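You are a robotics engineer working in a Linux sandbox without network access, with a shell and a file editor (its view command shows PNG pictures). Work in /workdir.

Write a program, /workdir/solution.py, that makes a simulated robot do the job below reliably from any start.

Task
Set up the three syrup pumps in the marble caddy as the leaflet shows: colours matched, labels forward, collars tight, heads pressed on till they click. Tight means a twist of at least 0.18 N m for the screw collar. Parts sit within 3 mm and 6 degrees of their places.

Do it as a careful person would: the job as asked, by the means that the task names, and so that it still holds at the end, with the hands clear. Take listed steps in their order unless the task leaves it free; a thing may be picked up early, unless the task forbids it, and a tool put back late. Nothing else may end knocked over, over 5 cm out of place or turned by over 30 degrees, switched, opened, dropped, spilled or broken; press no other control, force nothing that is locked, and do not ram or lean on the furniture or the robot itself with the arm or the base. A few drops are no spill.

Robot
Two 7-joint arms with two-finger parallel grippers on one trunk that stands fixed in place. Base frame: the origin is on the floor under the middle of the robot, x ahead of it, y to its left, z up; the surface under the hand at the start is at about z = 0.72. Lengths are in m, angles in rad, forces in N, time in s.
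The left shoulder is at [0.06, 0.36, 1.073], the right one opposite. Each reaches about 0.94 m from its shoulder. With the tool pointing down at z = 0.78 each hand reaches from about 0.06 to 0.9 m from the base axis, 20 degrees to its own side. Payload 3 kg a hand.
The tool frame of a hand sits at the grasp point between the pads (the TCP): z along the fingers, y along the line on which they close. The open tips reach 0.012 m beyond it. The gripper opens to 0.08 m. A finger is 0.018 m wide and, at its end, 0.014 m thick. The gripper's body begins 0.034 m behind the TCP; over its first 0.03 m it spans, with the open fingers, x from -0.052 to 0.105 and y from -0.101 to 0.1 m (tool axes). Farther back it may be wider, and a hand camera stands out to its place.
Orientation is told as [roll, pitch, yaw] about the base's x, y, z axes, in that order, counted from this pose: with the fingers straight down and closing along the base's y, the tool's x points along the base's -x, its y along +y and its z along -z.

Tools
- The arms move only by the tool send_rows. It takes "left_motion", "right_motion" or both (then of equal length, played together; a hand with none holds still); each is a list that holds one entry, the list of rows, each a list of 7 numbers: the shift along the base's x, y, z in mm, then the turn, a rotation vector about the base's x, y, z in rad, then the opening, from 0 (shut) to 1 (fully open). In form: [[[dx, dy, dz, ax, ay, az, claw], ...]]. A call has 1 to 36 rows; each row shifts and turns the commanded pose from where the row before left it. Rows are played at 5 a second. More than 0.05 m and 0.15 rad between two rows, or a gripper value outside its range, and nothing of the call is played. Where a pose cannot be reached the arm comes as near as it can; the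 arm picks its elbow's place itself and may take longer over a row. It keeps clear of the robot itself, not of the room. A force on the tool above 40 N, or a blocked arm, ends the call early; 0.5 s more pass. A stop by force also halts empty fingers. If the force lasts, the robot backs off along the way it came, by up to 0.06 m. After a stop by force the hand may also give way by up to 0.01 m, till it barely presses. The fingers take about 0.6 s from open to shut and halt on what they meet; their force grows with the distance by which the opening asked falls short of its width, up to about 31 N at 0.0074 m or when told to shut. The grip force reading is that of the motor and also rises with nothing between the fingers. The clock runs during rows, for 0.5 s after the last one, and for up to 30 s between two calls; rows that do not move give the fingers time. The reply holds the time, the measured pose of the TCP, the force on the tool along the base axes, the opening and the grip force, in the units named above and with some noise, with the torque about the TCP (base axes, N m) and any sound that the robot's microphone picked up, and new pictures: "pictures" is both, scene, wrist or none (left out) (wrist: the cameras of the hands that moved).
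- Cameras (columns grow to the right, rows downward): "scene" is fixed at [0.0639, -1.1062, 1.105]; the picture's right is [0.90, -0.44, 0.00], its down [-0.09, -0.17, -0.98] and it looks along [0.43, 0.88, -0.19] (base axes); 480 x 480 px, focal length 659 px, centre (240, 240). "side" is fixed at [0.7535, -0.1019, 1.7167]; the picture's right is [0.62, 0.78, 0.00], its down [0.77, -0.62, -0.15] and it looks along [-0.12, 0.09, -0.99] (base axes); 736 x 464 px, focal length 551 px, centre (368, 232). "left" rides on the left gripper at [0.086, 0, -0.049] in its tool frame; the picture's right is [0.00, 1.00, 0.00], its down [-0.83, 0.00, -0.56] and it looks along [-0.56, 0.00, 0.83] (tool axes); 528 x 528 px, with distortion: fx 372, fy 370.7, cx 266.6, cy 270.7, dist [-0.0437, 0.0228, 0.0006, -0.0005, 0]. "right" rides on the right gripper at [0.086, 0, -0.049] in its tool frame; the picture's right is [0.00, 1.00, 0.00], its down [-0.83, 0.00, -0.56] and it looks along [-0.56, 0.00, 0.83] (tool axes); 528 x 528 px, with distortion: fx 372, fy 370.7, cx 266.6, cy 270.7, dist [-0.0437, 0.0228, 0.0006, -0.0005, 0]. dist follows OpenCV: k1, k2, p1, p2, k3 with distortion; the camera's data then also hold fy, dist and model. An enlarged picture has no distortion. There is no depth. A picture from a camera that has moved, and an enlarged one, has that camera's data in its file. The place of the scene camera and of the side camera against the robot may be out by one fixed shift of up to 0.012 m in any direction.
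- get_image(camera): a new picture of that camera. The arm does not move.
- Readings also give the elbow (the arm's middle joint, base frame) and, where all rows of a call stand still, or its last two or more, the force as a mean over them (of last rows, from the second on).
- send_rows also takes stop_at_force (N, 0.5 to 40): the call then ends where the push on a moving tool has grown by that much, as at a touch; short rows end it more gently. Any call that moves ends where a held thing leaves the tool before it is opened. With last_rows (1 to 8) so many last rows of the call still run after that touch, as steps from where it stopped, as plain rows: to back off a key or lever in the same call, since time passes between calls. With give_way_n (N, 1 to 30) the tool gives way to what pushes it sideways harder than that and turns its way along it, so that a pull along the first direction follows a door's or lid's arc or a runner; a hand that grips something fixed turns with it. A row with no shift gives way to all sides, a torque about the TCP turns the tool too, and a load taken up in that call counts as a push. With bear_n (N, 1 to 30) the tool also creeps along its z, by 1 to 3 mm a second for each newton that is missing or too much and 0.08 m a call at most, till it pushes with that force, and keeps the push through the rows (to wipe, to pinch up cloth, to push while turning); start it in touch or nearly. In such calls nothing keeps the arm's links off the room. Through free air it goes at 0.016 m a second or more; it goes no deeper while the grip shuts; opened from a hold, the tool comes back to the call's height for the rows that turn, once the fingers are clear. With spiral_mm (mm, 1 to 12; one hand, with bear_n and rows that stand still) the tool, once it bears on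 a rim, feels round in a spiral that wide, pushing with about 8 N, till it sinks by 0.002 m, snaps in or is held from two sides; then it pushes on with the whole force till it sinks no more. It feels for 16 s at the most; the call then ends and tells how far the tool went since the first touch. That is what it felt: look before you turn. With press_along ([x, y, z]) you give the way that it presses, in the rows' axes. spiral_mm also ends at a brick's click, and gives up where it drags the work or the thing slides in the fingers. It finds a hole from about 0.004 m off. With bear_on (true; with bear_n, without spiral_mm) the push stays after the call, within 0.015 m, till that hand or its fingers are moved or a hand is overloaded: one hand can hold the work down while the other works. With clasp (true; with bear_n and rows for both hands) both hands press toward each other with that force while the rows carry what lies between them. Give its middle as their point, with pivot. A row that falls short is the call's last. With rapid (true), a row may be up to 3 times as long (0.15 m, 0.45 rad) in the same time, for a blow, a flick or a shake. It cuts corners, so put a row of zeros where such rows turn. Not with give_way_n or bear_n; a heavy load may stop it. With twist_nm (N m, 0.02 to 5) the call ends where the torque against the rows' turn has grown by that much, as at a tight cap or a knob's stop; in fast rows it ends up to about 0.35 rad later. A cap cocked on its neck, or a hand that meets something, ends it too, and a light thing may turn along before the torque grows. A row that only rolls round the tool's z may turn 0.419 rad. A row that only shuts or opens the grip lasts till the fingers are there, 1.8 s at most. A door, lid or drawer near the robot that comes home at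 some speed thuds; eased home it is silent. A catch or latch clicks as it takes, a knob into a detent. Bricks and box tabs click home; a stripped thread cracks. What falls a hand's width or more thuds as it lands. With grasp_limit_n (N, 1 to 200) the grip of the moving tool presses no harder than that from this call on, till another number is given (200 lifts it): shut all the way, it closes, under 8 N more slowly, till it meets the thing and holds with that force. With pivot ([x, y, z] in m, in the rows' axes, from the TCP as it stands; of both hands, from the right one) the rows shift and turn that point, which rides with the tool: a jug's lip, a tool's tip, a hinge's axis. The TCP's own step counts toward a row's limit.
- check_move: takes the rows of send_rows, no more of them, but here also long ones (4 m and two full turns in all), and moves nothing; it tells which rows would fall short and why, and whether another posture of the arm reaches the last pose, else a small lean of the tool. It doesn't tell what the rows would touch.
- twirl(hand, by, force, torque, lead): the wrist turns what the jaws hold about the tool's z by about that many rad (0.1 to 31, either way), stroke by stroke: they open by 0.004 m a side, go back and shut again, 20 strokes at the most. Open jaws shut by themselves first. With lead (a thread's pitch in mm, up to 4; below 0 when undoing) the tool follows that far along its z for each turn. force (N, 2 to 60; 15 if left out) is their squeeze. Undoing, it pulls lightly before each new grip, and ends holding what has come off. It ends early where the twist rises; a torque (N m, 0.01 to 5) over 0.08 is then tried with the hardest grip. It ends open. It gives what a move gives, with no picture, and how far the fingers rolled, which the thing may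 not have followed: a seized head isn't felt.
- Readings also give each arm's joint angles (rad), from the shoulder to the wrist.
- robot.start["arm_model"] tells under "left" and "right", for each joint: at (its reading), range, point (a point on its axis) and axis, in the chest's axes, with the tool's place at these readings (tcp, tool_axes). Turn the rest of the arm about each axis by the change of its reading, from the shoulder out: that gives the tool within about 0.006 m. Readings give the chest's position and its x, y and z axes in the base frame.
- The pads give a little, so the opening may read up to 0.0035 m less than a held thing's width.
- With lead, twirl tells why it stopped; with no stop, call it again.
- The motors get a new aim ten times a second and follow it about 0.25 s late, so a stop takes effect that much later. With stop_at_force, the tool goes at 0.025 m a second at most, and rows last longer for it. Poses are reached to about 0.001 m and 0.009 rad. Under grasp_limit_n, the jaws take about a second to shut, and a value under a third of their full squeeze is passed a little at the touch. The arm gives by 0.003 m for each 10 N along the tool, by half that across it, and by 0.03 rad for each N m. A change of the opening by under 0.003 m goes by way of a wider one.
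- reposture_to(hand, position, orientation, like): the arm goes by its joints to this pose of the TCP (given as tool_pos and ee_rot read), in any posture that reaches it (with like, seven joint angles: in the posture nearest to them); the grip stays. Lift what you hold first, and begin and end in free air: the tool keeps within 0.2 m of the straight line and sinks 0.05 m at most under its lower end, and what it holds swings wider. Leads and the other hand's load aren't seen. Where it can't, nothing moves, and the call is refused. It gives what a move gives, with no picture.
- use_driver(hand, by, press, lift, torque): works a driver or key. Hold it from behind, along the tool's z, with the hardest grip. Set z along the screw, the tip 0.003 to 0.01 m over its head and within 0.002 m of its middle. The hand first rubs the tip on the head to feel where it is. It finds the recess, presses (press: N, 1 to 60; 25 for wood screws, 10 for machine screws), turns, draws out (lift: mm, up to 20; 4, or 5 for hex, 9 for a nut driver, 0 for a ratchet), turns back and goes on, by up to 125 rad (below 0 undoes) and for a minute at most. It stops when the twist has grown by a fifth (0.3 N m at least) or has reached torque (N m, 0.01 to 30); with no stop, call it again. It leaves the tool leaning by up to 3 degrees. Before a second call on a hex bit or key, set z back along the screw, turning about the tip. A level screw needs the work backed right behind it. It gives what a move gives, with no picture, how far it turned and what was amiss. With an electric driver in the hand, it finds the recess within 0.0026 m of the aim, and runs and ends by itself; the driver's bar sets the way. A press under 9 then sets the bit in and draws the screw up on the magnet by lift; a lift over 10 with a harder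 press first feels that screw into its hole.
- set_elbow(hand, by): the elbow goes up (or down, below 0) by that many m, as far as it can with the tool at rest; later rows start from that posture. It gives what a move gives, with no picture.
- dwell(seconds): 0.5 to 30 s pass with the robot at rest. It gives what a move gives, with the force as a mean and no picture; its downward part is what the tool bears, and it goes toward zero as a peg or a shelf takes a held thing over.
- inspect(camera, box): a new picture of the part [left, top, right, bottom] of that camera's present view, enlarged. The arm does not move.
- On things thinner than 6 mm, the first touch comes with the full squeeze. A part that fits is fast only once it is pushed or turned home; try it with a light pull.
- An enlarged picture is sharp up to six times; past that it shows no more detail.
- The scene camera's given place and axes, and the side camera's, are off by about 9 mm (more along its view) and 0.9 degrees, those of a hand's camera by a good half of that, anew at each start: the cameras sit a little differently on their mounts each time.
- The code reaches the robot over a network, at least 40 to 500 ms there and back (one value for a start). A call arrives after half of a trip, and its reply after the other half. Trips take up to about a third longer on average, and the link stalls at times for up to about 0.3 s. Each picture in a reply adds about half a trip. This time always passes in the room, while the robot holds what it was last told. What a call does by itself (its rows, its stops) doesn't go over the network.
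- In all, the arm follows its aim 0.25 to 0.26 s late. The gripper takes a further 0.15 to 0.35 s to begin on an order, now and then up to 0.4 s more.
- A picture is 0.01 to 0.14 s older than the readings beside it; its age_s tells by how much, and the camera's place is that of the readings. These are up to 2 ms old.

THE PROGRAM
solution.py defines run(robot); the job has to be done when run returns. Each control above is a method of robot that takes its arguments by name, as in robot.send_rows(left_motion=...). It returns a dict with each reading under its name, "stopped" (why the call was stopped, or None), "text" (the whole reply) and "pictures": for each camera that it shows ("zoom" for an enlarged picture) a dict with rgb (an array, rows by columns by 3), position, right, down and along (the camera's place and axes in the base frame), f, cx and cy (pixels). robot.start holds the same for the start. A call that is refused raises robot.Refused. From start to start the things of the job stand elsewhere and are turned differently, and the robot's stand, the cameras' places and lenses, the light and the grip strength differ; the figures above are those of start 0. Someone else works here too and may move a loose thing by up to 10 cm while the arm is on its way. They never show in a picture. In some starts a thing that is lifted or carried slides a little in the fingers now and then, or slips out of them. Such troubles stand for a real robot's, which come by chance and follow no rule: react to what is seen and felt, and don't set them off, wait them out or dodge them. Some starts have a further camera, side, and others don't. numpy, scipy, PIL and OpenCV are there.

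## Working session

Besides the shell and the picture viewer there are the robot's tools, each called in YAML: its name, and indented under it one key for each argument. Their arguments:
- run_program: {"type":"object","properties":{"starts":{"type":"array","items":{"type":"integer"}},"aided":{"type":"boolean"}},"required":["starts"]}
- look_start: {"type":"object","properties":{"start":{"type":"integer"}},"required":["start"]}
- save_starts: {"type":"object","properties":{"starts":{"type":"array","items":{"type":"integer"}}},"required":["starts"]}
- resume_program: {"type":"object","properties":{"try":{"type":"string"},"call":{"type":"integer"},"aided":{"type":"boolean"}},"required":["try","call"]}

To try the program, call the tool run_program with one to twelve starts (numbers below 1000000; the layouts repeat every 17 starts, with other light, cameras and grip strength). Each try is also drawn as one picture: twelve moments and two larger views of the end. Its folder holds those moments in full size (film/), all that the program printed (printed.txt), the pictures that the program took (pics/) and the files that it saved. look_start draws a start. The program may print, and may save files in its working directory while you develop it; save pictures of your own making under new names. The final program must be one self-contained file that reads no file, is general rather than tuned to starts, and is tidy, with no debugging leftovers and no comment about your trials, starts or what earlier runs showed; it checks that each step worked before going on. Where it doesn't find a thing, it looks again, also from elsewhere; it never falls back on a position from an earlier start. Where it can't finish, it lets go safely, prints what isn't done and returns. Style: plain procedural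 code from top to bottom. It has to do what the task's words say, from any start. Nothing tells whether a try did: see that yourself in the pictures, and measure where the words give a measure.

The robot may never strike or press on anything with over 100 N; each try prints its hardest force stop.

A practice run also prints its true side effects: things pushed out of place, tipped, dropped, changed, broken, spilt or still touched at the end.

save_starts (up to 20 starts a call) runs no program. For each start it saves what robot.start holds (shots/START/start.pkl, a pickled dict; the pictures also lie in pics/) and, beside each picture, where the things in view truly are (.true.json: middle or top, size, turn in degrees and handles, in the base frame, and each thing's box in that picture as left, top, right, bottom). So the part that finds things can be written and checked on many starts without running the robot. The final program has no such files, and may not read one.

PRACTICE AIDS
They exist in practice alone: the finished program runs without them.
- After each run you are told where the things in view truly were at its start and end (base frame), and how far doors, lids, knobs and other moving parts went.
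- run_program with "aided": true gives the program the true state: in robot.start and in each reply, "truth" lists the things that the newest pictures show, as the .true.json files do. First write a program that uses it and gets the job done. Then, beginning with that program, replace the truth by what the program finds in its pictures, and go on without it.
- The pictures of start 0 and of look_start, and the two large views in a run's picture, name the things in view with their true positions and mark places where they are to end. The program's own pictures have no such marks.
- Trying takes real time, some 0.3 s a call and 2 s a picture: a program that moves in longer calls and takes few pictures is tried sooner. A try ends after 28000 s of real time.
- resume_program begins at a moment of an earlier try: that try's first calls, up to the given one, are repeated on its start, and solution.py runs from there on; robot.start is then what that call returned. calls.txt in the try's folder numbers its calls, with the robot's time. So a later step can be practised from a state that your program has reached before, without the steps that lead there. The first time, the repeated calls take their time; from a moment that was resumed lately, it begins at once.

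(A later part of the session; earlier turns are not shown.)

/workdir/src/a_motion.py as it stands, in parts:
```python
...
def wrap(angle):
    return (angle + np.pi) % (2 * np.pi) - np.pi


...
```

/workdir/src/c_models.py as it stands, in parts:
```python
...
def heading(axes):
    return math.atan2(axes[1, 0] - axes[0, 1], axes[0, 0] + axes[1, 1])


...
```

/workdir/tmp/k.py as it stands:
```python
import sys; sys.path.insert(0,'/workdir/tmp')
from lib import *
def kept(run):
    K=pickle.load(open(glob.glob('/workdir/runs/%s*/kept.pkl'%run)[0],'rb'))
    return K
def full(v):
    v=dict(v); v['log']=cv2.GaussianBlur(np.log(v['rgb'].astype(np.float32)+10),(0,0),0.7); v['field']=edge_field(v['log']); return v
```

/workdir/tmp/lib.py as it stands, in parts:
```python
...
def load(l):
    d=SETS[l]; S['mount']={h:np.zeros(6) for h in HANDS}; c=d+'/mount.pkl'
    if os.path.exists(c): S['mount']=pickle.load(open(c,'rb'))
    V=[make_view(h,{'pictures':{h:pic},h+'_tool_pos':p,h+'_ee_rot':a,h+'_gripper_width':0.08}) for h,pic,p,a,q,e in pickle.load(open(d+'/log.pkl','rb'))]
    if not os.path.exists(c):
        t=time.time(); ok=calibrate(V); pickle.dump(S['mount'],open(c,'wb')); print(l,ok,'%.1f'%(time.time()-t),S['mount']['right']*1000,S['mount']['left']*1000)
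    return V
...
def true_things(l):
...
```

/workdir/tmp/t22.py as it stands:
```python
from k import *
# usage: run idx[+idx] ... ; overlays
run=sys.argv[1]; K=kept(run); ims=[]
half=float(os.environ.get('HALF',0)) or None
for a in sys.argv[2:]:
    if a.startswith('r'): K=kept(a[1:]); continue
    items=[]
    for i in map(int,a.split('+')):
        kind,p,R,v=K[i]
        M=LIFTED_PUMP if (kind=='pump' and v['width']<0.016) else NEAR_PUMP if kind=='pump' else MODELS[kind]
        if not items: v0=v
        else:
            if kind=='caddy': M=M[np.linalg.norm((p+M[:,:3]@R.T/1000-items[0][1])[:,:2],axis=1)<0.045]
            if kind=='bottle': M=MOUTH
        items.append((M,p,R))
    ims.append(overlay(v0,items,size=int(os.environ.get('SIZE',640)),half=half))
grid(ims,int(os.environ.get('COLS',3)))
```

```bash
cd /workdir && grep "travel" runs/024_start61/out.txt | head -52 | sed -E 's/ z .* miss (\[[^]]*\]) \[[^]]*\]/ \1/' | cut -c1-170; python - <<'EOF'
import pickle
s=pickle.load(open('/workdir/shots/0/start.pkl','rb')) if __import__('os').path.exists('/workdir/shots/0/start.pkl') else None
if s: print([ (j['range']) for j in s['arm_model']['left']['joints']] if 'joints' in s['arm_model']['left'] else s['arm_model']['left'])
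EOF
ls shots
```

```text
   5    2   travel left [0.36 0.55 1.12] [0. 0. 0.] [-0.8 -1.7 -0.2] [-0.161, -0.688, -0.337, 2.545, -0.22, 1.262, -0.356]
   8    4   travel right [ 0.46  -0.305  1.08 ] [0.  0.4 0. ] [-0.4  0.   0.3] [0.101, -0.194, 0.014, 2.217, 0.045, 1.511, 0.098]
  70   26   travel right [ 0.36 -0.55  1.12] [0. 0. 0.] [-0.3 -0.2  0.1] [-0.702, -0.642, 0.113, 2.545, 0.075, 1.239, -0.634]
  74   27   travel left [0.46  0.275 1.08 ] [ 0.   0.4 -0. ] [ 0.9  0.4 -0.3] [0.106, -0.176, 0.066, 2.201, 0.077, 1.51, 0.143]
 163   47   travel left [0.815 0.003 0.923] [ 0.    -0.4   -0.436] [ 0.63   0.66  -0.285] [0.436, 0.913, 0.009, 1.187, -0.01, 0.646, 0.009]
 184   57   travel left [ 0.41  -0.103  0.857] [ 0.    -0.403 -1.134] [-0.106 -0.349 -0.1  ] [0.616, 0.396, 0.281, 2.361, -0.058, 0.005, -0.22]
 204   65   travel left [0.817 0.114 0.823] [ 0.   -0.4   0.96] [-0.054 -0.438  1.115] [0.695, 1.18, -0.552, 1.023, 0.138, 0.949, 1.36]
 229   74   travel left [0.409 0.167 0.758] [ 0.    -0.396 -0.436] [0.436 1.088 0.6  ] [-0.438, 0.559, 0.693, 2.529, -2.377, 0.312, 2.03]
 253   82   travel left [0.36 0.55 1.12] [0. 0. 0.] [ 0.3 -0.4 -1.2] [0.264, -0.838, -0.665, 2.52, -0.482, 1.365, -0.11]
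 265   85   travel right [ 0.777 -0.119  0.826] [0.    0.1   3.054] [ 0.122  0.632 -0.785] [0.003, 0.983, 0.461, 1.311, -0.548, 0.881, -2.456]
 289   95   travel right [ 0.413 -0.261  0.76 ] [0.    0.101 3.054] [-0.78 -0.23  1.1 ] [-0.29, 0.391, 0.312, 2.649, -1.457, 0.122, -1.607]
 310  103   travel right [0.451 0.074 0.923] [0.    0.    1.658] [ 0.679 -0.055 -0.185] [-1.272, -0.62, 2.033, 2.039, 0.696, 0.932, -1.279]
 329  113   travel right [ 0.657 -0.062  0.911] [ 0.    -0.002  0.161] [ 0.115  0.954 -0.4  ] [-1.785, -0.984, 1.981, 1.662, 0.969, 1.183, -0.216]
 355  130   travel right [ 0.411 -0.103  0.923] [0.    0.    1.484] [0.535 0.26  0.715] [-0.763, -0.489, 1.447, 2.559, 0.723, 0.787, -1.372]
 372  140   travel right [0.645 0.023 0.911] [ 0.    -0.005  1.33 ] [ 0.083  1.457 -0.898] [-1.843, -0.92, 2.173, 1.522, 0.81, 1.136, -1.168]
 399  161   travel right [0.622 0.124 0.923] [0.    0.    0.873] [-0.218 -0.761  0.915] [-1.806, -1.049, 2.135, 1.267, 0.871, 1.272, -0.546]
 421  171   travel right [ 0.67  -0.145  0.912] [ 0.    -0.003  1.459] [-0.377 -1.657 -0.6  ] [-1.941, -0.796, 2.117, 1.78, 0.787, 1.038, -1.59]
 453  192   travel right [0.52  0.055 0.818] [0.    0.    0.436] [-0.307  0.196 -0.285] [-1.478, -0.997, 2.105, 1.864, 1.063, 0.97, -0.309]
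 468  199   travel right [ 0.658 -0.061  0.911] [0.    0.002 1.222] [-0.58  -0.788 -0.801] [-1.845, -0.878, 2.098, 1.682, 0.85, 1.093, -1.225]
 499  219   travel right [ 0.748 -0.252  0.818] [0.    0.    2.269] [0.089 0.073 0.915] [-2.363, -0.993, 2.347, 1.536, 0.812, 0.97, -2.538]
 515  226   travel right [ 0.67  -0.144  0.91 ] [0.    0.005 1.134] [-0.281 -0.259 -0.599] [-1.857, -0.92, 1.986, 1.766, 0.932, 1.117, -1.318]
 551  252   travel right [ 0.806 -0.326  0.818] [0.    0.    0.524] [0.398 0.266 0.715] [-2.477, -1.274, 2.103, 1.22, 1.077, 1.206, -0.899]
 568  259   travel right [0.646 0.024 0.91 ] [ 0.    -0.     1.396] [-0.822 -0.312 -0.201] [-1.784, -0.998, 2.061, 1.517, 0.92, 1.192, -1.278]
 604  280   travel right [ 0.36 -0.55  1.12] [0. 0. 0.] [-0.1  0.4  0. ] [-1.403, -0.843, 0.67, 2.517, 0.489, 1.375, -1.023]
 610  281   travel left [0.754 0.203 0.942] [ 0.     0.    -1.047] [ 0.31  -0.57   0.015] [0.635, 0.707, -0.538, 1.477, 0.391, 1.068, -1.037]
 632  292   travel left [ 0.659 -0.06   1.027] [ 0.     0.002 -1.396] [ 0.632 -1.118  0.204] [0.922, 0.684, -0.456, 1.246, 0.297, 1.278, -0.925]
 669  316   travel left [0.624 0.203 0.942] [ 0.     0.    -0.611] [0.32  0.68  0.315] [0.958, 0.353, -0.716, 2.061, 0.309, 0.833, -0.559]
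 689  326   travel left [0.645 0.025 1.027] [ 0.    -0.    -1.309] [-0.853 -0.094  0.   ] [0.974, 0.478, -0.548, 1.599, 0.271, 1.141, -0.942]
 730  356   travel left [0.689 0.203 0.942] [ 0.    -0.2   -0.524] [ 0.48  -0.582  0.866] [0.86, 0.464, -0.663, 1.946, 0.529, 0.693, -0.641]
 754  367   travel left [ 0.67  -0.144  1.027] [ 0.    -0.201 -0.785] [-0.5    0.384  0.5  ] [1.021, 0.803, -0.541, 1.136, 0.459, 1.108, -0.288]
 798  392   travel left [0.36 0.55 1.12] [0. 0. 0.] [ 0.3 -0.8  0.1] [0.483, -0.991, -0.791, 2.503, -0.644, 1.477, 0.042]
 806  394   travel right [ 0.604 -0.26   0.823] [0.   0.   0.96] [-0.875 -0.38  -0.285] [-2.044, -0.691, 2.244, 2.145, 0.864, 0.724, -1.351]
 823  403   travel right [ 0.67  -0.145  0.949] [0.    0.005 1.134] [ 0.827  0.818 -0.8  ] [-1.965, -0.688, 2.152, 1.772, 0.658, 1.049, -1.192]
 852  421   travel right [ 0.67  -0.145  0.928] [0.    0.    2.763] [-0.229  0.973  0.015] [-2.185, -0.567, 2.445, 1.808, 0.445, 0.927, -2.698]
 957  464   travel right [ 0.36 -0.55  1.12] [0. 0. 0.] [-0.2  0.6  0. ] [-2.546, 1.091, 2.299, 2.487, -0.721, 1.559, 0.124]
 965  466   travel left [0.41  0.167 0.823] [ 0.     0.    -1.309] [-0.067  1.174  0.415] [2.539, -0.276, -2.173, 2.683, -0.651, 0.379, -0.342]
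 983  475   travel left [0.646 0.024 0.95 ] [ 0.    -0.002 -1.309] [-1.328  0.139  0.5  ] [2.826, -0.846, -2.056, 1.632, -0.805, 1.171, -0.337]
1014  494   travel left [0.646 0.024 0.928] [ 0.     0.    -0.379] [-0.092 -0.065  0.215] [2.813, -0.911, -2.033, 1.635, -0.881, 1.166, 0.625]
1114  540   travel left [ 0.529 -0.138  0.823] [ 0.     0.    -0.349] [49.394 69.043 96.415] [2.857, -1.408, -1.59, 1.611, -1.412, 1.545, 0.92]
1180  611   travel left [0.36 0.55 1.12] [0. 0. 0.] [0.9 0.8 0.5] [0.911, -1.428, -0.895, 2.44, -0.944, 1.866, 0.349]
1184  612   travel right [ 0.46  -0.305  1.08 ] [0.  0.4 0. ] [0.5 1.  0.6] [-1.93, 0.372, 2.145, 2.208, -0.194, 1.538, 0.354]
1245  634   travel right [ 0.36 -0.55  1.12] [0. 0. 0.] [1.8 0.  0. ] [-2.541, 1.091, 2.295, 2.485, -0.726, 1.555, 0.126]
1249  635   travel left [0.46  0.275 1.08 ] [ 0.   0.4 -0. ] [-0.3  0.3 -0.4] [1.705, -0.873, -1.234, 2.166, -0.538, 1.698, 0.794]
1337  656   travel left [ 0.529 -0.138  0.823] [ 0.     0.    -0.262] [15.434 65.174 98.515] [2.861, -1.361, -1.609, 1.658, -1.319, 1.557, 0.719]
1404  727   travel left [0.36 0.55 1.12] [0. 0. 0.] [ 0.1  0.4 -0.9] [0.901, -1.426, -0.899, 2.443, -0.937, 1.855, 0.347]
1407  728   travel right [ 0.46  -0.305  1.08 ] [0.  0.4 0. ] [ 0.1  0.6 -0.1] [-1.929, 0.372, 2.142, 2.208, -0.194, 1.538, 0.349]
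1468  750   travel right [ 0.36 -0.55  1.12] [0. 0. 0.] [ 0.5 -0.1 -0.2] [-2.548, 1.077, 2.297, 2.482, -0.714, 1.559, 0.119]
1472  751   travel left [0.46  0.275 1.08 ] [ 0.   0.4 -0. ] [-0.7  0.2  0.4] [1.695, -0.852, -1.232, 2.168, -0.525, 1.689, 0.773]
1562  773   travel left [ 0.529 -0.138  0.823] [0.    0.    0.349] [11.999 60.754 84.915] [2.857, -1.405, -1.606, 1.669, -1.347, 1.543, 1.236]
1629  844   travel left [0.36 0.55 1.12] [0. 0. 0.] [-0.4  1.2 -0.6] [0.904, -1.424, -0.901, 2.438, -0.935, 1.862, 0.349]
1632  845   travel right [ 0.46  -0.305  1.08 ] [0.  0.4 0. ] [-0.2  0.2  0.2] [-1.957, 0.372, 2.168, 2.217, -0.194, 1.529, 0.353]
1693  867   travel right [ 0.36 -0.55  1.12] [0. 0. 0.] [ 0.3  0.2 -0.1] [-2.555, 1.082, 2.3, 2.489, -0.716, 1.552, 0.117]
{'at': [0.19775, -0.207, 0.13718, 2.48936, 0.03718, 0.85748, 0.30805], 'range': [[-2.86234, 2.86234], [-1.72788, 1.72788], [-2.86234, 2.86234], [0.10472, 3.03687], [-2.86234, 2.86234], [-0.57596, 3.12414], [-3.64774, 2.07694]], 'point': [[0.06, 0.36, 0.0], [0.06, 0.36, 0.0], [-0.0037, 0.3728, 0.3093], [0.0725, 0.346, 0.3261], [0.3998, 0.2388, 0.1372], [0.3998, 0.2388, 0.1372], [0.4837, 0.2121, 0.0302]], 'axis': [[0.0, 0.0, -1.0], [0.1965, 0.9805, 0.0], [0.2015, -0.0404, -0.9787], [0.3258, 0.945, 0.0281], [-0.7208, 0.229, 0.6543], [0.3028, 0.953, 0.0], [0.0, 0.0, 1.0]], 'slides': [False, False, False, False, False, False, False], 'tcp': [0.4837, 0.2121, -0.0698], 'tool_axes': [[-1.0, -0.0003, 0.0], [-0.0003, 1.0, 0.0], [0.0, 0.0, -1.0]]}
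0
1
10
11
12
13
14
15
16
2
3
4
5
6
7
8
9
```

```bash
cd /workdir && f(){ awk -v a=$2 -v b=$3 '$1>=a && $1<=b' runs/024_start$1/out.txt | sed -E 's/ miss \[[^]]*\] \[[^]]*\]//' | cut -c1-200; echo; }; f 52 340 400; f 52 660 735; f 59 300 375; f 59 235 275
```

```text
 342  121   confirm the caramel ring 1.03 1.03 [0.49  0.173 0.72 ] shift [0.787 0.744 0.   ] 0.0 #15
 342  121 transfer the chocolate ring [0.831 0.023 0.72 ] {'cost': 8.96, 'hand': 'left', 'pitch': 0.4, 'grip': 'ring', 'pick_yaw': 2.97, 'place_yaw': 9.08, 'spot': [0.6, 0.14, 0.72]}
 356  124   travel left [0.831 0.023 0.822] [ 0.     0.4   -3.316] z 0.875 [0.157, 1.194, 0.45, 1.019, -0.756, 0.675, -2.532]
 356  124   confirm the chocolate ring 0.99 0.99 [0.831 0.023 0.72 ] shift [-0.332 -0.176  0.   ] 0.0 #16
 360  125   confirm the chocolate ring 1.01 0.89 [0.831 0.023 0.72 ] shift [ 0.031 -0.018  0.   ] 0.0 #17
 364  127   down True [-0.01  -0.765 -1.808]
 367  129   shut 0.0366 34.3
 380  133     reply: stopped in row 8 (left hand): the held thing left the tool; the commanded pose is now the measured one None
 380  133 TROUBLE the left hand met something on its way
 382  134   scene 0.0 (array([0.601, 0.144, 0.755]), array([ 0.002,  0.396, -3.491])) #18
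 399  140   travel left [0.36 0.55 1.12] [0. 0. 0.] z 1.120 [-1.508, -0.909, 0.737, 2.508, 0.562, 1.422, -1.094]

 661  245   edge [  2.173 -13.036   0.   ] [-0.15  0.5  -0.5 ]
 661  245   left 0.0
 666  247   confirm the caramel bottle 1.01 1.01 [0.704 0.088 0.73 ] shift [-0.183  0.692  0.   ] 0.0 #33
 666  247   placed [0.797 0.965] -0.0 True
 666  247 transfer the chocolate bottle [0.447 0.308 0.72 ] {'cost': -0.35, 'hand': 'left', 'pitch': 0.0, 'grip': 'bottle', 'pick_yaw': 5.5, 'place_yaw': None, 'pocket': 0}
 672  249   travel left [0.447 0.308 0.923] [ 0.     0.    -0.785] z 0.923 [-1.211, -1.023, 1.403, 2.642, 1.154, 1.176, -1.456]
 672  249   confirm the chocolate bottle 1.11 1.11 [0.447 0.308 0.72 ] shift [-0.014 -0.292  0.   ] 1.8 #34
 676  250   confirm the chocolate bottle 1.16 1.06 [0.447 0.307 0.72 ] shift [ 0.027 -0.363  0.   ] 0.0 #35
 681  254   down False [-0.596  0.55  -0.851]
 684  256   shut 0.025 35.0
 698  260   travel left [0.708 0.172 0.913] [ 0.    -0.005 -2.708] z 1.011 [-2.046, -0.895, 2.101, 1.641, 0.841, 1.121, -2.89]
 698  260   hold 4.0 0.57 0.46 0.0243 #36
 698  260   SLID
 698  260   confirm a caddy 0.95 0.95 [0.704 0.087 0.72 ] shift [0.302 0.133 0.   ] -0.0 #37
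 701  261 TROUBLE the left hand met something on its way
 702  262   scene 0.0243 (array([0.708, 0.172, 0.889]), array([-0.003, -0.007, -2.701])) #38
 718  266   travel left [0.448 0.307 0.862] [ 0.    -0.005 -0.785] z 1.015 [-1.309, -0.953, 1.618, 2.646, 1.292, 1.016, -1.504]
 719  267   hold 15.0 0.67 0.57 0.0243 #39
 721  268   set down [ 0.036 -0.272 14.799]
 726  270   confirm the chocolate bottle 1.10 1.10 [0.448 0.309 0.72 ] shift [0.051 2.522 0.   ] 0.3 #40
 733  273   travel left [0.36 0.55 1.12] [0. 0. 0.] z 1.120 [-1.573, -0.96, 0.777, 2.503, 0.613, 1.459, -1.145]

 302  118   down False [-0.167  0.461 -0.438]
 304  119   shut 0.0243 31.7
 310  122   travel left [0.634 0.051 0.912] [ 0.    -0.106  0.166] z 0.912 [0.059, 0.515, 0.489, 1.862, -0.429, 0.78, 0.948]
 310  122   hold 0.0 0.84 0.84 0.0243 #16
 310  122   confirm a caddy 1.18 1.18 [ 0.629 -0.034  0.72 ] shift [ 0.189 -0.029  0.   ] -0.0 #17
 313  123   hold 0.0 0.85 0.85 0.0243 #18
 313  123   confirm a caddy 1.26 1.07 [ 0.63  -0.034  0.72 ] shift [ 0.223 -0.266  0.   ] 0.1 #19
 330  139   insert [0. 0.] [-0.729  0.319]
 330  139   left 0.2
 335  141   confirm the chocolate bottle 1.27 1.27 [0.634 0.051 0.73 ] shift [ 0.357 -0.03   0.   ] 0.0 #20
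 335  141   placed [-0.372  0.289] 0.0 True
 335  141 transfer the caramel ring [ 0.63 -0.26  0.72] {'cost': 0.0, 'hand': 'right', 'pitch': 0.0, 'grip': 'ring', 'pick_yaw': 0.96, 'place_yaw': 1.31, 'pocket': 1}
 345  143   travel left [0.36 0.55 1.12] [0. 0. 0.] z 1.120 [-0.428, -0.646, -0.12, 2.553, -0.072, 1.232, -0.496]
 354  145   travel right [ 0.63  -0.26   0.818] [0.   0.   0.96] z 0.875 [-0.25, 0.539, 0.415, 2.096, -0.384, 0.578, -0.52]
 354  145   confirm the caramel ring 1.08 1.08 [ 0.63  -0.259  0.72 ] shift [0.23  0.437 0.   ] 0.0 #21
 358  146   confirm the caramel ring 1.04 0.99 [ 0.63  -0.259  0.72 ] shift [0.341 0.61  0.   ] 0.0 #22
 361  148     reply: stopped in row 3 (right hand): the force on the tool passed its limit at 40 N (the readings are from after the stop); the commanded pose is now the measured one None
 361  148   down True [ 0.568 -1.207 -0.838]
 366  151   shut 0.0368 31.5
 373  154   travel right [ 0.629 -0.035  0.911] [ 0.    -0.006  1.309] z 0.911 [0.023, 0.578, 0.562, 1.78, -0.372, 0.885, -0.562]
 373  154   hold -0.5 1.17 1.17 0.0368 #23
 373  154   confirm the caramel bottle 1.09 1.09 [ 0.629 -0.034  0.73 ] shift [0.115 1.03  0.   ] 0.0 #24

 236   79   confirm the vanilla bottle 1.23 1.12 [0.408 0.121 0.72 ] shift [-0.231  0.106  0.   ] 0.1 #8
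 241   83   down False [ 0.54   0.543 -0.138]
 243   84   shut 0.0247 32.2
 258   88   travel left [ 0.623 -0.119  0.912] [ 0.    -0.002 -0.427] z 0.994 [0.283, 0.866, 0.607, 1.323, -0.511, 1.105, 0.527]
 258   88   hold 10.0 1.00 0.44 0.0246 #9
 258   88   SLID
 258   88   confirm a caddy 1.09 1.09 [ 0.629 -0.034  0.72 ] shift [-0.239 -0.105  0.   ] 0.2 #10
 260   89   hold 0.0 1.01 1.01 0.0246 #11
 260   89   confirm a caddy 1.20 1.04 [ 0.629 -0.034  0.72 ] shift [0.274 0.142 0.   ] 0.0 #12
```

```bash
cd /workdir && f(){ awk -v a=$2 -v b=$3 '$1>=a && $1<=b' runs/024_start$1/out.txt | sed -E 's/ miss \[[^]]*\] \[[^]]*\]//' | cut -c1-200; echo; }; f 48 1375 1410; grep "a head \[" runs/024_start48/out.txt | cut -c1-80; f 62 1090 1122;  grep "a collar \[" runs/024_start62/out.txt | cut -c1-80; cat runs/024_start*/out.txt | grep -h "left [-0-9]\|edge\|lifted" | cut -c11-90 | tr '\n' ';' | sed 's/  */ /g' | cut -c1-5000
```

```text
1380  604   seated 1.23 [0.004 0.289 0.169]
1380  604   confirm the chocolate head 1.24 1.24 [0.655 0.031 0.878] shift [-0.126  0.447  0.   ] -0.9 #107
1380  604   placed [-0.272  0.648] -0.8 True
1380  604 transfer a head [ 0.593 -0.34   0.72 ] {'cost': 0.08, 'hand': 'right', 'pitch': -0.1, 'grip': 'head', 'pick_yaw': 4.89, 'place_yaw': None, 'pocket': 2}
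1398  607   travel right [ 0.593 -0.34   0.826] [ 0.    -0.1   -1.396] z 0.932 [-0.093, 0.384, 0.127, 2.278, -0.318, 0.487, 1.707]
1398  607   confirm a head 1.16 1.16 [ 0.594 -0.34   0.72 ] shift [ 0.448 -0.103  0.   ] 0.9 #108
1403  608   confirm a head 0.68 0.14 [ 0.594 -0.34   0.72 ] shift [ 0.164 -0.117  0.   ] 0.2 #109
1403  608 TROUBLE a head isn't where it was
1404  609   scene 0.0418 (array([ 0.594, -0.34 ,  0.76 ]), array([ 0.   , -0.101, -1.391])) #110

   a head [ 701.858 -328.258  719.515] -52 
   a head [ 593.361 -339.867  719.515] 165 
   a head [ 489.98  -186.986  719.515] -167
1324  581 transfer a head [ 0.49  -0.187  0.72 ] {'cost': -0.37, 'hand': 'right'
1380  604 transfer a head [ 0.593 -0.34   0.72 ] {'cost': 0.08, 'hand': 'right',
   a head [ 665.877 -325.963  719.515] 154 
   a head [ 702.128 -328.594  719.515] -53
1539  653 transfer a head [ 0.702 -0.329  0.72 ] {'cost': 3.63, 'hand': 'right',
1624  673 transfer a head [ 0.446 -0.18   0.72 ] {'cost': -0.38, 'hand': 'right'
1684  703 transfer a head [ 0.666 -0.326  0.72 ] {'cost': 0.48, 'hand': 'right',
1094  552   shut 0.0336 42.5
1096  553   stroke 12.88 stopped in row 5 (right hand): the torque grew by the amount asked; the commanded pose is now the measured one [-0.045  0.774 18.229] [1.1, 0.8, 0.7] [0.03, -0.01, 0.01]
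1101  555   seated 0.86 [1.071 0.121 0.453]
1101  555   confirm the vanilla collar 0.85 0.85 [ 0.686 -0.154  0.843] shift [0.855 0.151 0.   ] 0.0 #90
1101  555 transfer a collar [ 0.826 -0.328  0.72 ] {'cost': 0.52, 'hand': 'right', 'pitch': -0.1, 'grip': 'collar', 'pick_yaw': 0.35, 'place_yaw': 1.05, 'pocket': 1}
1114  558   travel right [ 0.826 -0.328  0.823] [ 0.    -0.1    0.349] z 0.922 [-0.077, 0.962, 0.162, 1.271, -0.131, 0.827, -0.258]
1114  558   confirm a collar 1.32 1.32 [ 0.827 -0.328  0.72 ] shift [ 0.44  -0.002  0.   ] 0.0 #91
1118  559   confirm a collar 0.72 0.07 [ 0.827 -0.329  0.72 ] shift [-0.007 -0.179  0.   ] 0.0 #92
1118  559 TROUBLE a collar isn't where it was
1119  560   scene 0.0506 (array([ 0.827, -0.33 ,  0.757]), array([ 0.   , -0.103,  0.345])) #93

   a collar [ 826.144 -328.441  719.675] 0 
   a collar [ 654.566 -308.33   719.675] 0 
   a collar [440.15  -39.827 719.675] 0 
 788  410 transfer a collar [ 0.44 -0.04  0.72] {'cost': -0.4, 'hand': 'left', '
 941  482 transfer a collar [ 0.655 -0.308  0.72 ] {'cost': 0.56, 'hand': 'right
1101  555 transfer a collar [ 0.826 -0.328  0.72 ] {'cost': 0.52, 'hand': 'right
   the vanilla collar [ 685.678 -153.936  843.475] 125 
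   a collar [ 736.687 -325.702  719.675] 0 
1240  604 transfer a collar [ 0.737 -0.326  0.72 ] {'cost': 0.13, 'hand': 'right
 left 0.0; left 0.2; left 0.3; left 0.0; left -0.2; left -0.0; left 0.1; left 0.1; left 0.3; left 6.9; left 6.8; edge [-0.119 8.83 0. ] [-1.725 -1.4 5.925]; left -0.1; left 10.0; left 10.2; edge [-3.095 4.459 0. ] [-1.525 -1.1 4.975]; left -0.1; left 9.8; left 9.9; edge [-5.692 2.54 0. ] [-1. -1.3 4.35]; left -0.3; left 0.4; left 0.3; left 0.7; left 0.1; left 0.2; left 21.7; left 21.6; edge [ 5.802 -4.324 0. ] [-0.475 0.075 -1.8 ]; left 0.2; left 0.1; left 0.2; left -0.4; left -0.2; left 0.3; left -0.1; left -0.2; left -0.4; left -0.4; left 0.5; left 6.8; left 6.9; edge [-2.635 -2.335 0. ] [1. 1.375 5.425]; left -0.2; left -0.2; left 0.4; left 21.4; left 21.4; edge [ -6.469 -16.496 0. ] [-0.275 0.3 0.275]; left -0.4; left 0.1; left -0.0; left 0.2; left -0.1; left 0.1; left 0.1; left -0.0; left -0.3; tighten left 0.0 -0.46633231299858147 -2.5879938779914946; left 6.4; left 6.5; edge [-6.396 3.166 0. ] [-1.35 -0.725 4.875]; left -0.7; left 10.6; left 10.6; edge [-2.195 -5.147 0. ] [-1.6 -1.3 7.075]; left 9.8; lifted [-0.4 0.2 2.2] [-0.6, 1.0, -0.3]; left 6.5; left 6.6; edge [-9.042 1.074 0. ] [-1.675 -1.175 4.65 ]; left -0.3; left 8.9; left 8.9; edge [-0.889 0.212 0. ] [-0.225 1.375 5.325]; left -0.1; left 7.2; left 7.2; edge [-3.209 1.671 0. ] [-0.725 1.35 5.175]; left 0.1; left 0.1; left 0.1; left 21.7; left 21.8; edge [ 2.173 -13.036 0. ] [-0.15 0.5 -0.5 ]; left 0.0; left 0.0; left -0.1; left 0.2; left -0.2; left 0.1; left -1.0; left -0.2; left -0.3; tighten left 0.0 -0.5535987755982996 -2.675260340591211; left 10.0; left 10.0; edge [-0.951 -3.389 0. ] [-0.175 -0.025 4.075]; left -0.0; left -0.2; tighten left 0.0 -0.5535987755982996 -2.67526034059121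; left 0.3; left 0.2; left 6.8; left 6.8; edge [-1.521 1.473 0. ] [ 1.125 -0.25 4.475]; left 0.3; left 0.0; left 0.5; left 0.2; left 0.1; left 0.1; left -0.4; left 0.0; left 0.1; left 0.1; left -0.1; left -0.1; left -0.4; left -0.3; left 0.1; left 0.4; left -0.1; left -0.2; left -0.2; left -0.0; left -0.1; left -0.0; left 0.0; left 0.1; left -0.2; left -0.1; left 9.9; left 10.2; edge [-5.375 -2.241 0. ] [-1.7 1.525 4.175]; left -0.1; tighten left 0.0 -0.3790658503988653 -2.5007274153917782; left -0.4; left 0.2; left 22.9; left 23.0; edge [-2.991 5.116 0. ] [ 1.175 -0.125 -2.425]; left 0.9; left -0.1; left -0.1; left 0.0; left -0.0; left 0.2; left -0.0; left 9.9; left 9.9; edge [-6.052 -0.879 0. ] [0.425 0.725 5.725]; left -0.4; tighten left 0.0 -0.4663323129985828 -2.5879938779914937; left -0.4; left 10.5; left 10.4; edge [-9.22 -2.86 0. ] [-0.8 -0.875 4.45 ]; left -0.1; left 0.6; left 7.2; left 7.2; edge [-1.23 1.855 0. ] [0.65 1.1 5.35]; left -0.3; left 0.1;
```

```bash
cd /workdir && for s in 49 52; do grep -h "a head\|head 0\|head 1\|placed\|press\|shut" runs/024_start$s/out.txt | tail -27 | sed -E 's/ miss \[[^]]*\] \[[^]]*\]//' | cut -c1-190; echo; done; grep -h "placed" runs/024_start*/out.txt | awk '{print $(NF-1)}' | tr '\n' ' '
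```

```text
1123  546   shut 0.034 31.7
1136  551   shut 0.0342 31.7
1147  555   shut 0.034 31.6
1152  559   shut 0.0338 32.0
1158  562 transfer a head [ 0.503 -0.161  0.719] {'cost': -0.34, 'hand': 'right', 'pitch': 0.0, 'grip': 'head', 'pick_yaw': 1.22, 'place_yaw': None, 'pocket': 2}
1174  565   confirm a head 1.31 1.31 [ 0.503 -0.159  0.719] shift [-0.342  1.387  0.   ] -0.7 #91
1178  566   confirm a head 1.38 1.31 [ 0.503 -0.159  0.719] shift [-0.001  0.355  0.   ] 0.1 #92
1184  571   shut 0.0246 31.6
1214  590   press 17 1 z 179.2 [-2.0, -1.8, 16.9]
1221  593   confirm the vanilla head 1.24 1.24 [ 0.617 -0.099  0.877] shift [ 0.146 -0.437  0.   ] -0.4 #97
1221  593   placed [ 0.04  -0.034] -0.0 True
1221  593 transfer a head [ 0.376 -0.054  0.719] {'cost': -0.34, 'hand': 'right', 'pitch': 0.0, 'grip': 'head', 'pick_yaw': 2.44, 'place_yaw': None, 'pocket': 0}
1237  596   confirm a head 1.18 1.18 [ 0.374 -0.053  0.719] shift [-1.056  1.174  0.   ] -0.4 #98
1242  597   confirm a head 1.25 1.19 [ 0.374 -0.053  0.719] shift [-0.264 -0.004  0.   ] 0.0 #99
1249  603   shut 0.0248 32.2
1274  619   press 17 1 z 179.1 [-2.6, -1.9, 17.5]
1281  622   confirm the chocolate head 1.26 1.26 [0.622 0.072 0.877] shift [0.727 1.152 0.   ] -0.3 #105
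1281  622   placed [-0.029  0.79 ] -0.2 True
1281  622 transfer a head [ 0.841 -0.293  0.719] {'cost': 3.27, 'hand': 'right', 'pitch': 0.3, 'grip': 'head', 'pick_yaw': 3.14, 'place_yaw': None, 'pocket': 1}
1294  624   confirm a head 0.99 0.99 [ 0.841 -0.293  0.719] shift [-0.741  0.121  0.   ] 4.5 #106
1294  624 transfer a head [ 0.841 -0.293  0.719] {'cost': 2.67, 'hand': 'right', 'pitch': -0.2, 'grip': 'head', 'pick_yaw': 0.17, 'place_yaw': None, 'pocket': 1}
1310  627   confirm a head 1.29 1.29 [ 0.842 -0.293  0.719] shift [1.701 0.614 0.   ] -1.5 #107
1314  628   confirm a head 1.16 0.95 [ 0.843 -0.293  0.719] shift [0.229 0.003 0.   ] -0.8 #108
1320  632   shut 0.0248 31.9
1349  648   press 17 1 z 179.1 [-3.7, -3.9, 17.6]
1356  651   confirm the caramel head 1.24 1.24 [ 0.618 -0.015  0.877] shift [-0.401 -1.748  0.   ] 2.2 #113
1356  651   placed [-0.3   -0.798] 2.1 True

1828  777   confirm a head 1.13 1.13 [ 0.439 -0.054  0.72 ] shift [0.055 0.02  0.   ] 0.6 #119
1832  778   confirm a head 1.20 1.10 [ 0.439 -0.054  0.72 ] shift [-0.067 -0.28   0.   ] -1.5 #120
1838  782   shut 0.0246 35.0
1861  794   press 17 1 z 178.8 [-2.7, 0.9, 16.5]
1868  797   confirm the vanilla head 1.16 1.16 [0.698 0.002 0.878] shift [0.    0.041 0.   ] 1.0 #125
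1868  797   placed [-0.596 -0.069] 0.6 True
1868  797 transfer a head [0.598 0.026 0.72 ] {'cost': 1.38, 'hand': 'left', 'pitch': -0.1, 'grip': 'head', 'pick_yaw': 5.76, 'place_yaw': None, 'pocket': 1}
1883  799   confirm a head 1.25 1.25 [0.598 0.026 0.72 ] shift [ 0.037 -0.443  0.   ] -0.2 #126
1887  800   confirm a head 1.25 1.10 [0.598 0.026 0.72 ] shift [ 0.188 -0.166  0.   ] -0.3 #127
1892  804   shut 0.025 35.5
1919  819   press 17 1 z 179.1 [-2.7, -0.4, 16.1]
1926  822   confirm the caramel head 1.18 1.18 [0.703 0.087 0.878] shift [-0.384 -0.365  0.   ] -0.4 #132
1926  822   placed [-0.883 -0.192] -0.5 True
1926  822 transfer a head [ 0.839 -0.138  0.72 ] {'cost': 1.8, 'hand': 'right', 'pitch': -0.3, 'grip': 'head', 'pick_yaw': 6.2, 'place_yaw': 7.42, 'spot': [0.55, -0.11, 0.72]}
1949  826   confirm a head 1.07 1.07 [ 0.839 -0.138  0.72 ] shift [0.055 0.024 0.   ] 5.0 #133
1949  826 transfer a head [ 0.839 -0.138  0.72 ] {'cost': 1.74, 'hand': 'right', 'pitch': -0.3, 'grip': 'head', 'pick_yaw': 0.0, 'place_yaw': 1.05, 'spot': [0.55, -0.11, 0.72]}
1958  829   confirm a head 1.07 1.07 [ 0.839 -0.138  0.72 ] shift [ 0.025 -0.078  0.   ] -0.4 #134
1962  830   confirm a head 1.08 0.98 [ 0.839 -0.138  0.72 ] shift [0.106 0.026 0.   ] -1.0 #135
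1967  834   shut 0.0246 35.5
1990  844   confirm a head 1.18 1.18 [ 0.55  -0.108  0.72 ] shift [-0.107  0.337  0.   ] 6.4 #137
1990  844 transfer a head [ 0.55  -0.108  0.72 ] {'cost': 0.07, 'hand': 'left', 'pitch': 0.0, 'grip': 'head', 'pick_yaw': 3.4, 'place_yaw': None, 'pocket': 0}
2011  848   confirm a head 1.05 1.05 [ 0.55  -0.108  0.72 ] shift [ 0.545 -0.529  0.   ] 1.5 #138
2015  849   confirm a head 1.12 1.15 [ 0.549 -0.109  0.72 ] shift [-0.99  -0.604  0.   ] -0.4 #139
2020  853   shut 0.0248 35.3
2050  869   press 17 1 z 179.0 [-0.4, 0.4, 16.5]
2056  872   confirm the chocolate head 1.10 1.10 [0.71  0.172 0.878] shift [ 0.723 -0.071  0.   ] -1.7 #145
2056  872   placed [ 0.647 -0.693] -2.1 True

-0.2 -0.2 0.1 120.2 65.5 90.0 49.9 59.7 39.9 85.3 85.2 144.9 -0.8 0.1 -1.0 0.1 -0.1 0.3 127.3 -172.6 17.2 77.8 41.9 31.8 162.9 67.3 62.1 -0.0 -0.2 2.1 0.1 -0.3 0.0 127.1 52.2 32.4 41.9 37.0 57.3 -53.1 97.3 146.8 0.2 -0.7 -2.1 -0.0 -0.0 -0.0 139.0 168.6 68.8 78.5 43.5 43.5 103.7 58.7 -6.8 0.6 -0.5 -2.1 -0.0 -0.1 0.0 113.1 -176.7 133.4 63.7 58.9 43.4 68.1 -141.7 -122.2 0.0 -1.5 -0.3 0.3 0.1 0.1 126.2 16.3 131.0 61.1 41.4 66.1 91.3 1.4 0.1 0.3 0.2 83.5 173.4 73.7 53.0 58.3 53.5 103.1 -146.5 -136.9 -0.9 -0.5 0.2 
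```

View /workdir/runs/024_start49/film.png

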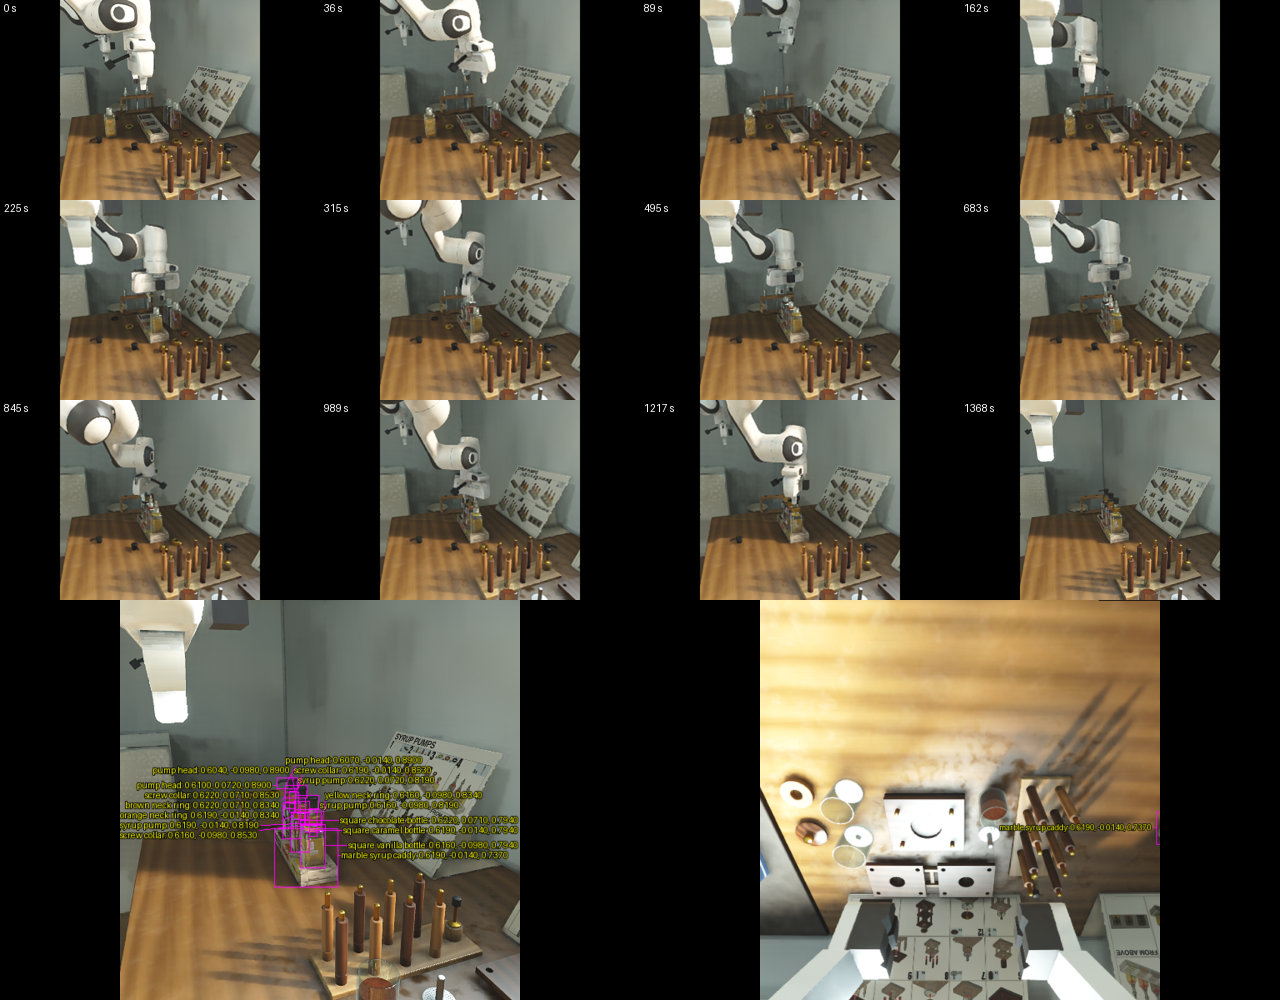

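```bash
cd /workdir/tmp && export OMP_NUM_THREADS=1 OPENBLAS_NUM_THREADS=1 && SIZE=440 COLS=4 python t22.py 024_start49 106 107 108 113 r024_start52 133 135 137 145
```

```text
(no output)
```

View /workdir/tmp/a.png

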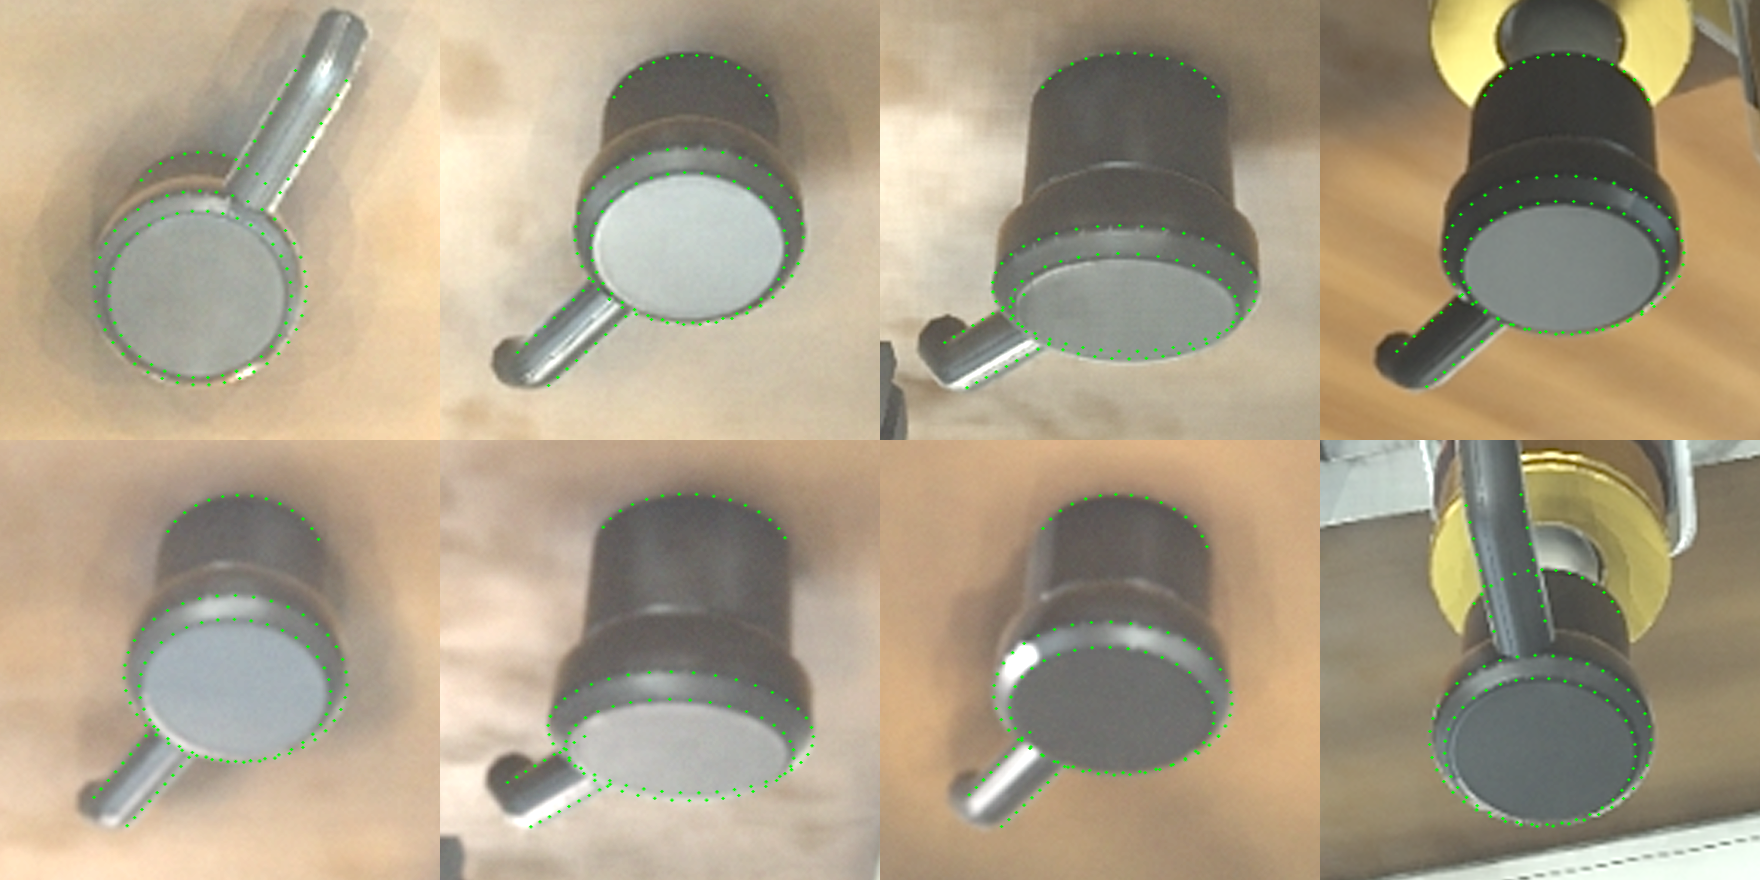

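```bash
cd /workdir/tmp && ls ../runs/024_start49 | head; cat truth.py; export OMP_NUM_THREADS=1 OPENBLAS_NUM_THREADS=1; cat > t32.py <<'EOF'
from k import *
D=[]
for d in sorted(glob.glob('/workdir/runs/024_start*')):
    l=int(d.split('start')[1])%17; T=[t for t in true_things(l) if t['kind']=='head']
    for i,(kind,p,R,v) in enumerate(pickle.load(open(d+'/kept.pkl','rb'))):
        if kind=='head' and v['width']>0.035 and p[2]<0.73:
            t=min(T,key=lambda t:np.linalg.norm(t['p']-p))
            if np.linalg.norm(t['p']-p)<0.003 and abs(wrap(t['yaw']-heading(R)))<0.2: D.append((d[-2:],i,p,R,v,t))
pickle.dump(D,open('heads.pkl','wb'))
print(len(D))
print(' '.join('%s#%d:%.1f'%(d,i,np.degrees(wrap(heading(R)-t['yaw']))) for d,i,p,R,v,t in D))
print(np.mean([p-t['p'] for d,i,p,R,v,t in D],0)*1000,np.std([p-t['p'] for d,i,p,R,v,t in D],0)*1000)
EOF
python t32.py; grep -h "^ *[0-9]* *[0-9]* stock" ../runs/024*/out.txt
```

```text
calls.txt
film
film.png
kept.pkl
out.txt
pics
printed.txt
snaps.pkl
solution.py
import json,glob,numpy as np
def truth(s):
    T={}
    for f in glob.glob(f'/workdir/shots/{s%17}/pics/*.true.json'):
        for t in json.load(open(f))['things']:
            T[(t['name'],tuple(t['centre']))]=t
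    return [T[k] for k in sorted(T)]
42
48#101:-0.4 48#102:0.2 48#108:0.9 48#109:1.0 48#111:-1.6 48#112:-2.3 49#91:-0.2 49#92:-0.2 49#98:0.4 49#99:0.4 49#106:1.5 49#107:0.1 49#108:-0.7 50#98:2.1 50#99:0.4 50#106:-1.4 50#107:-1.1 50#114:1.0 50#115:1.3 52#118:-1.4 52#119:-0.7 52#120:-2.3 52#126:-0.5 52#127:-0.9 52#133:-0.1 52#134:-0.6 52#135:-1.6 59#90:-0.6 59#91:-0.3 59#97:0.5 59#98:0.8 59#104:0.5 59#105:0.5 61#8:1.4 61#9:1.6 62#4:0.9 62#5:-0.7 62#111:-0.4 62#112:-0.3 62#119:0.3 62#120:-1.9 62#121:-1.2
[-0.04  0.11 -0.22] [0.56 0.46 0.41]
 136   46 stock table 0.7195 [0, 1, 2] 
1539  653 stock table 0.7195 [0, 1, 2] 
 171   49 stock table 0.7192 [0, 1, 2] 
 129   46 stock table 0.7201 [0, 1, 2] 
 130   46 stock table 0.7205 [0, 1, 2] 
 525  183 stock table 0.7205 [0, 1, 2] 
 859  316 stock table 0.7205 [0, 1, 2] 
 175   49 stock table 0.7196 [0, 1, 2] 
 125   46 stock table 0.7198 [0, 1, 2] 
1300  654 stock table 0.7198 [0, 1, 2] 
1524  770 stock table 0.7198 [0, 1, 2] 
1749  887 stock table 0.7198 [0, 1, 2] 
1970 1003 stock table 0.7198 [0, 1, 2] 
2193 1119 stock table 0.7198 [0, 1, 2] 
 123   46 stock table 0.7197 [0, 1, 2] 
1240  604 stock table 0.7197 [0, 1, 2] 
```

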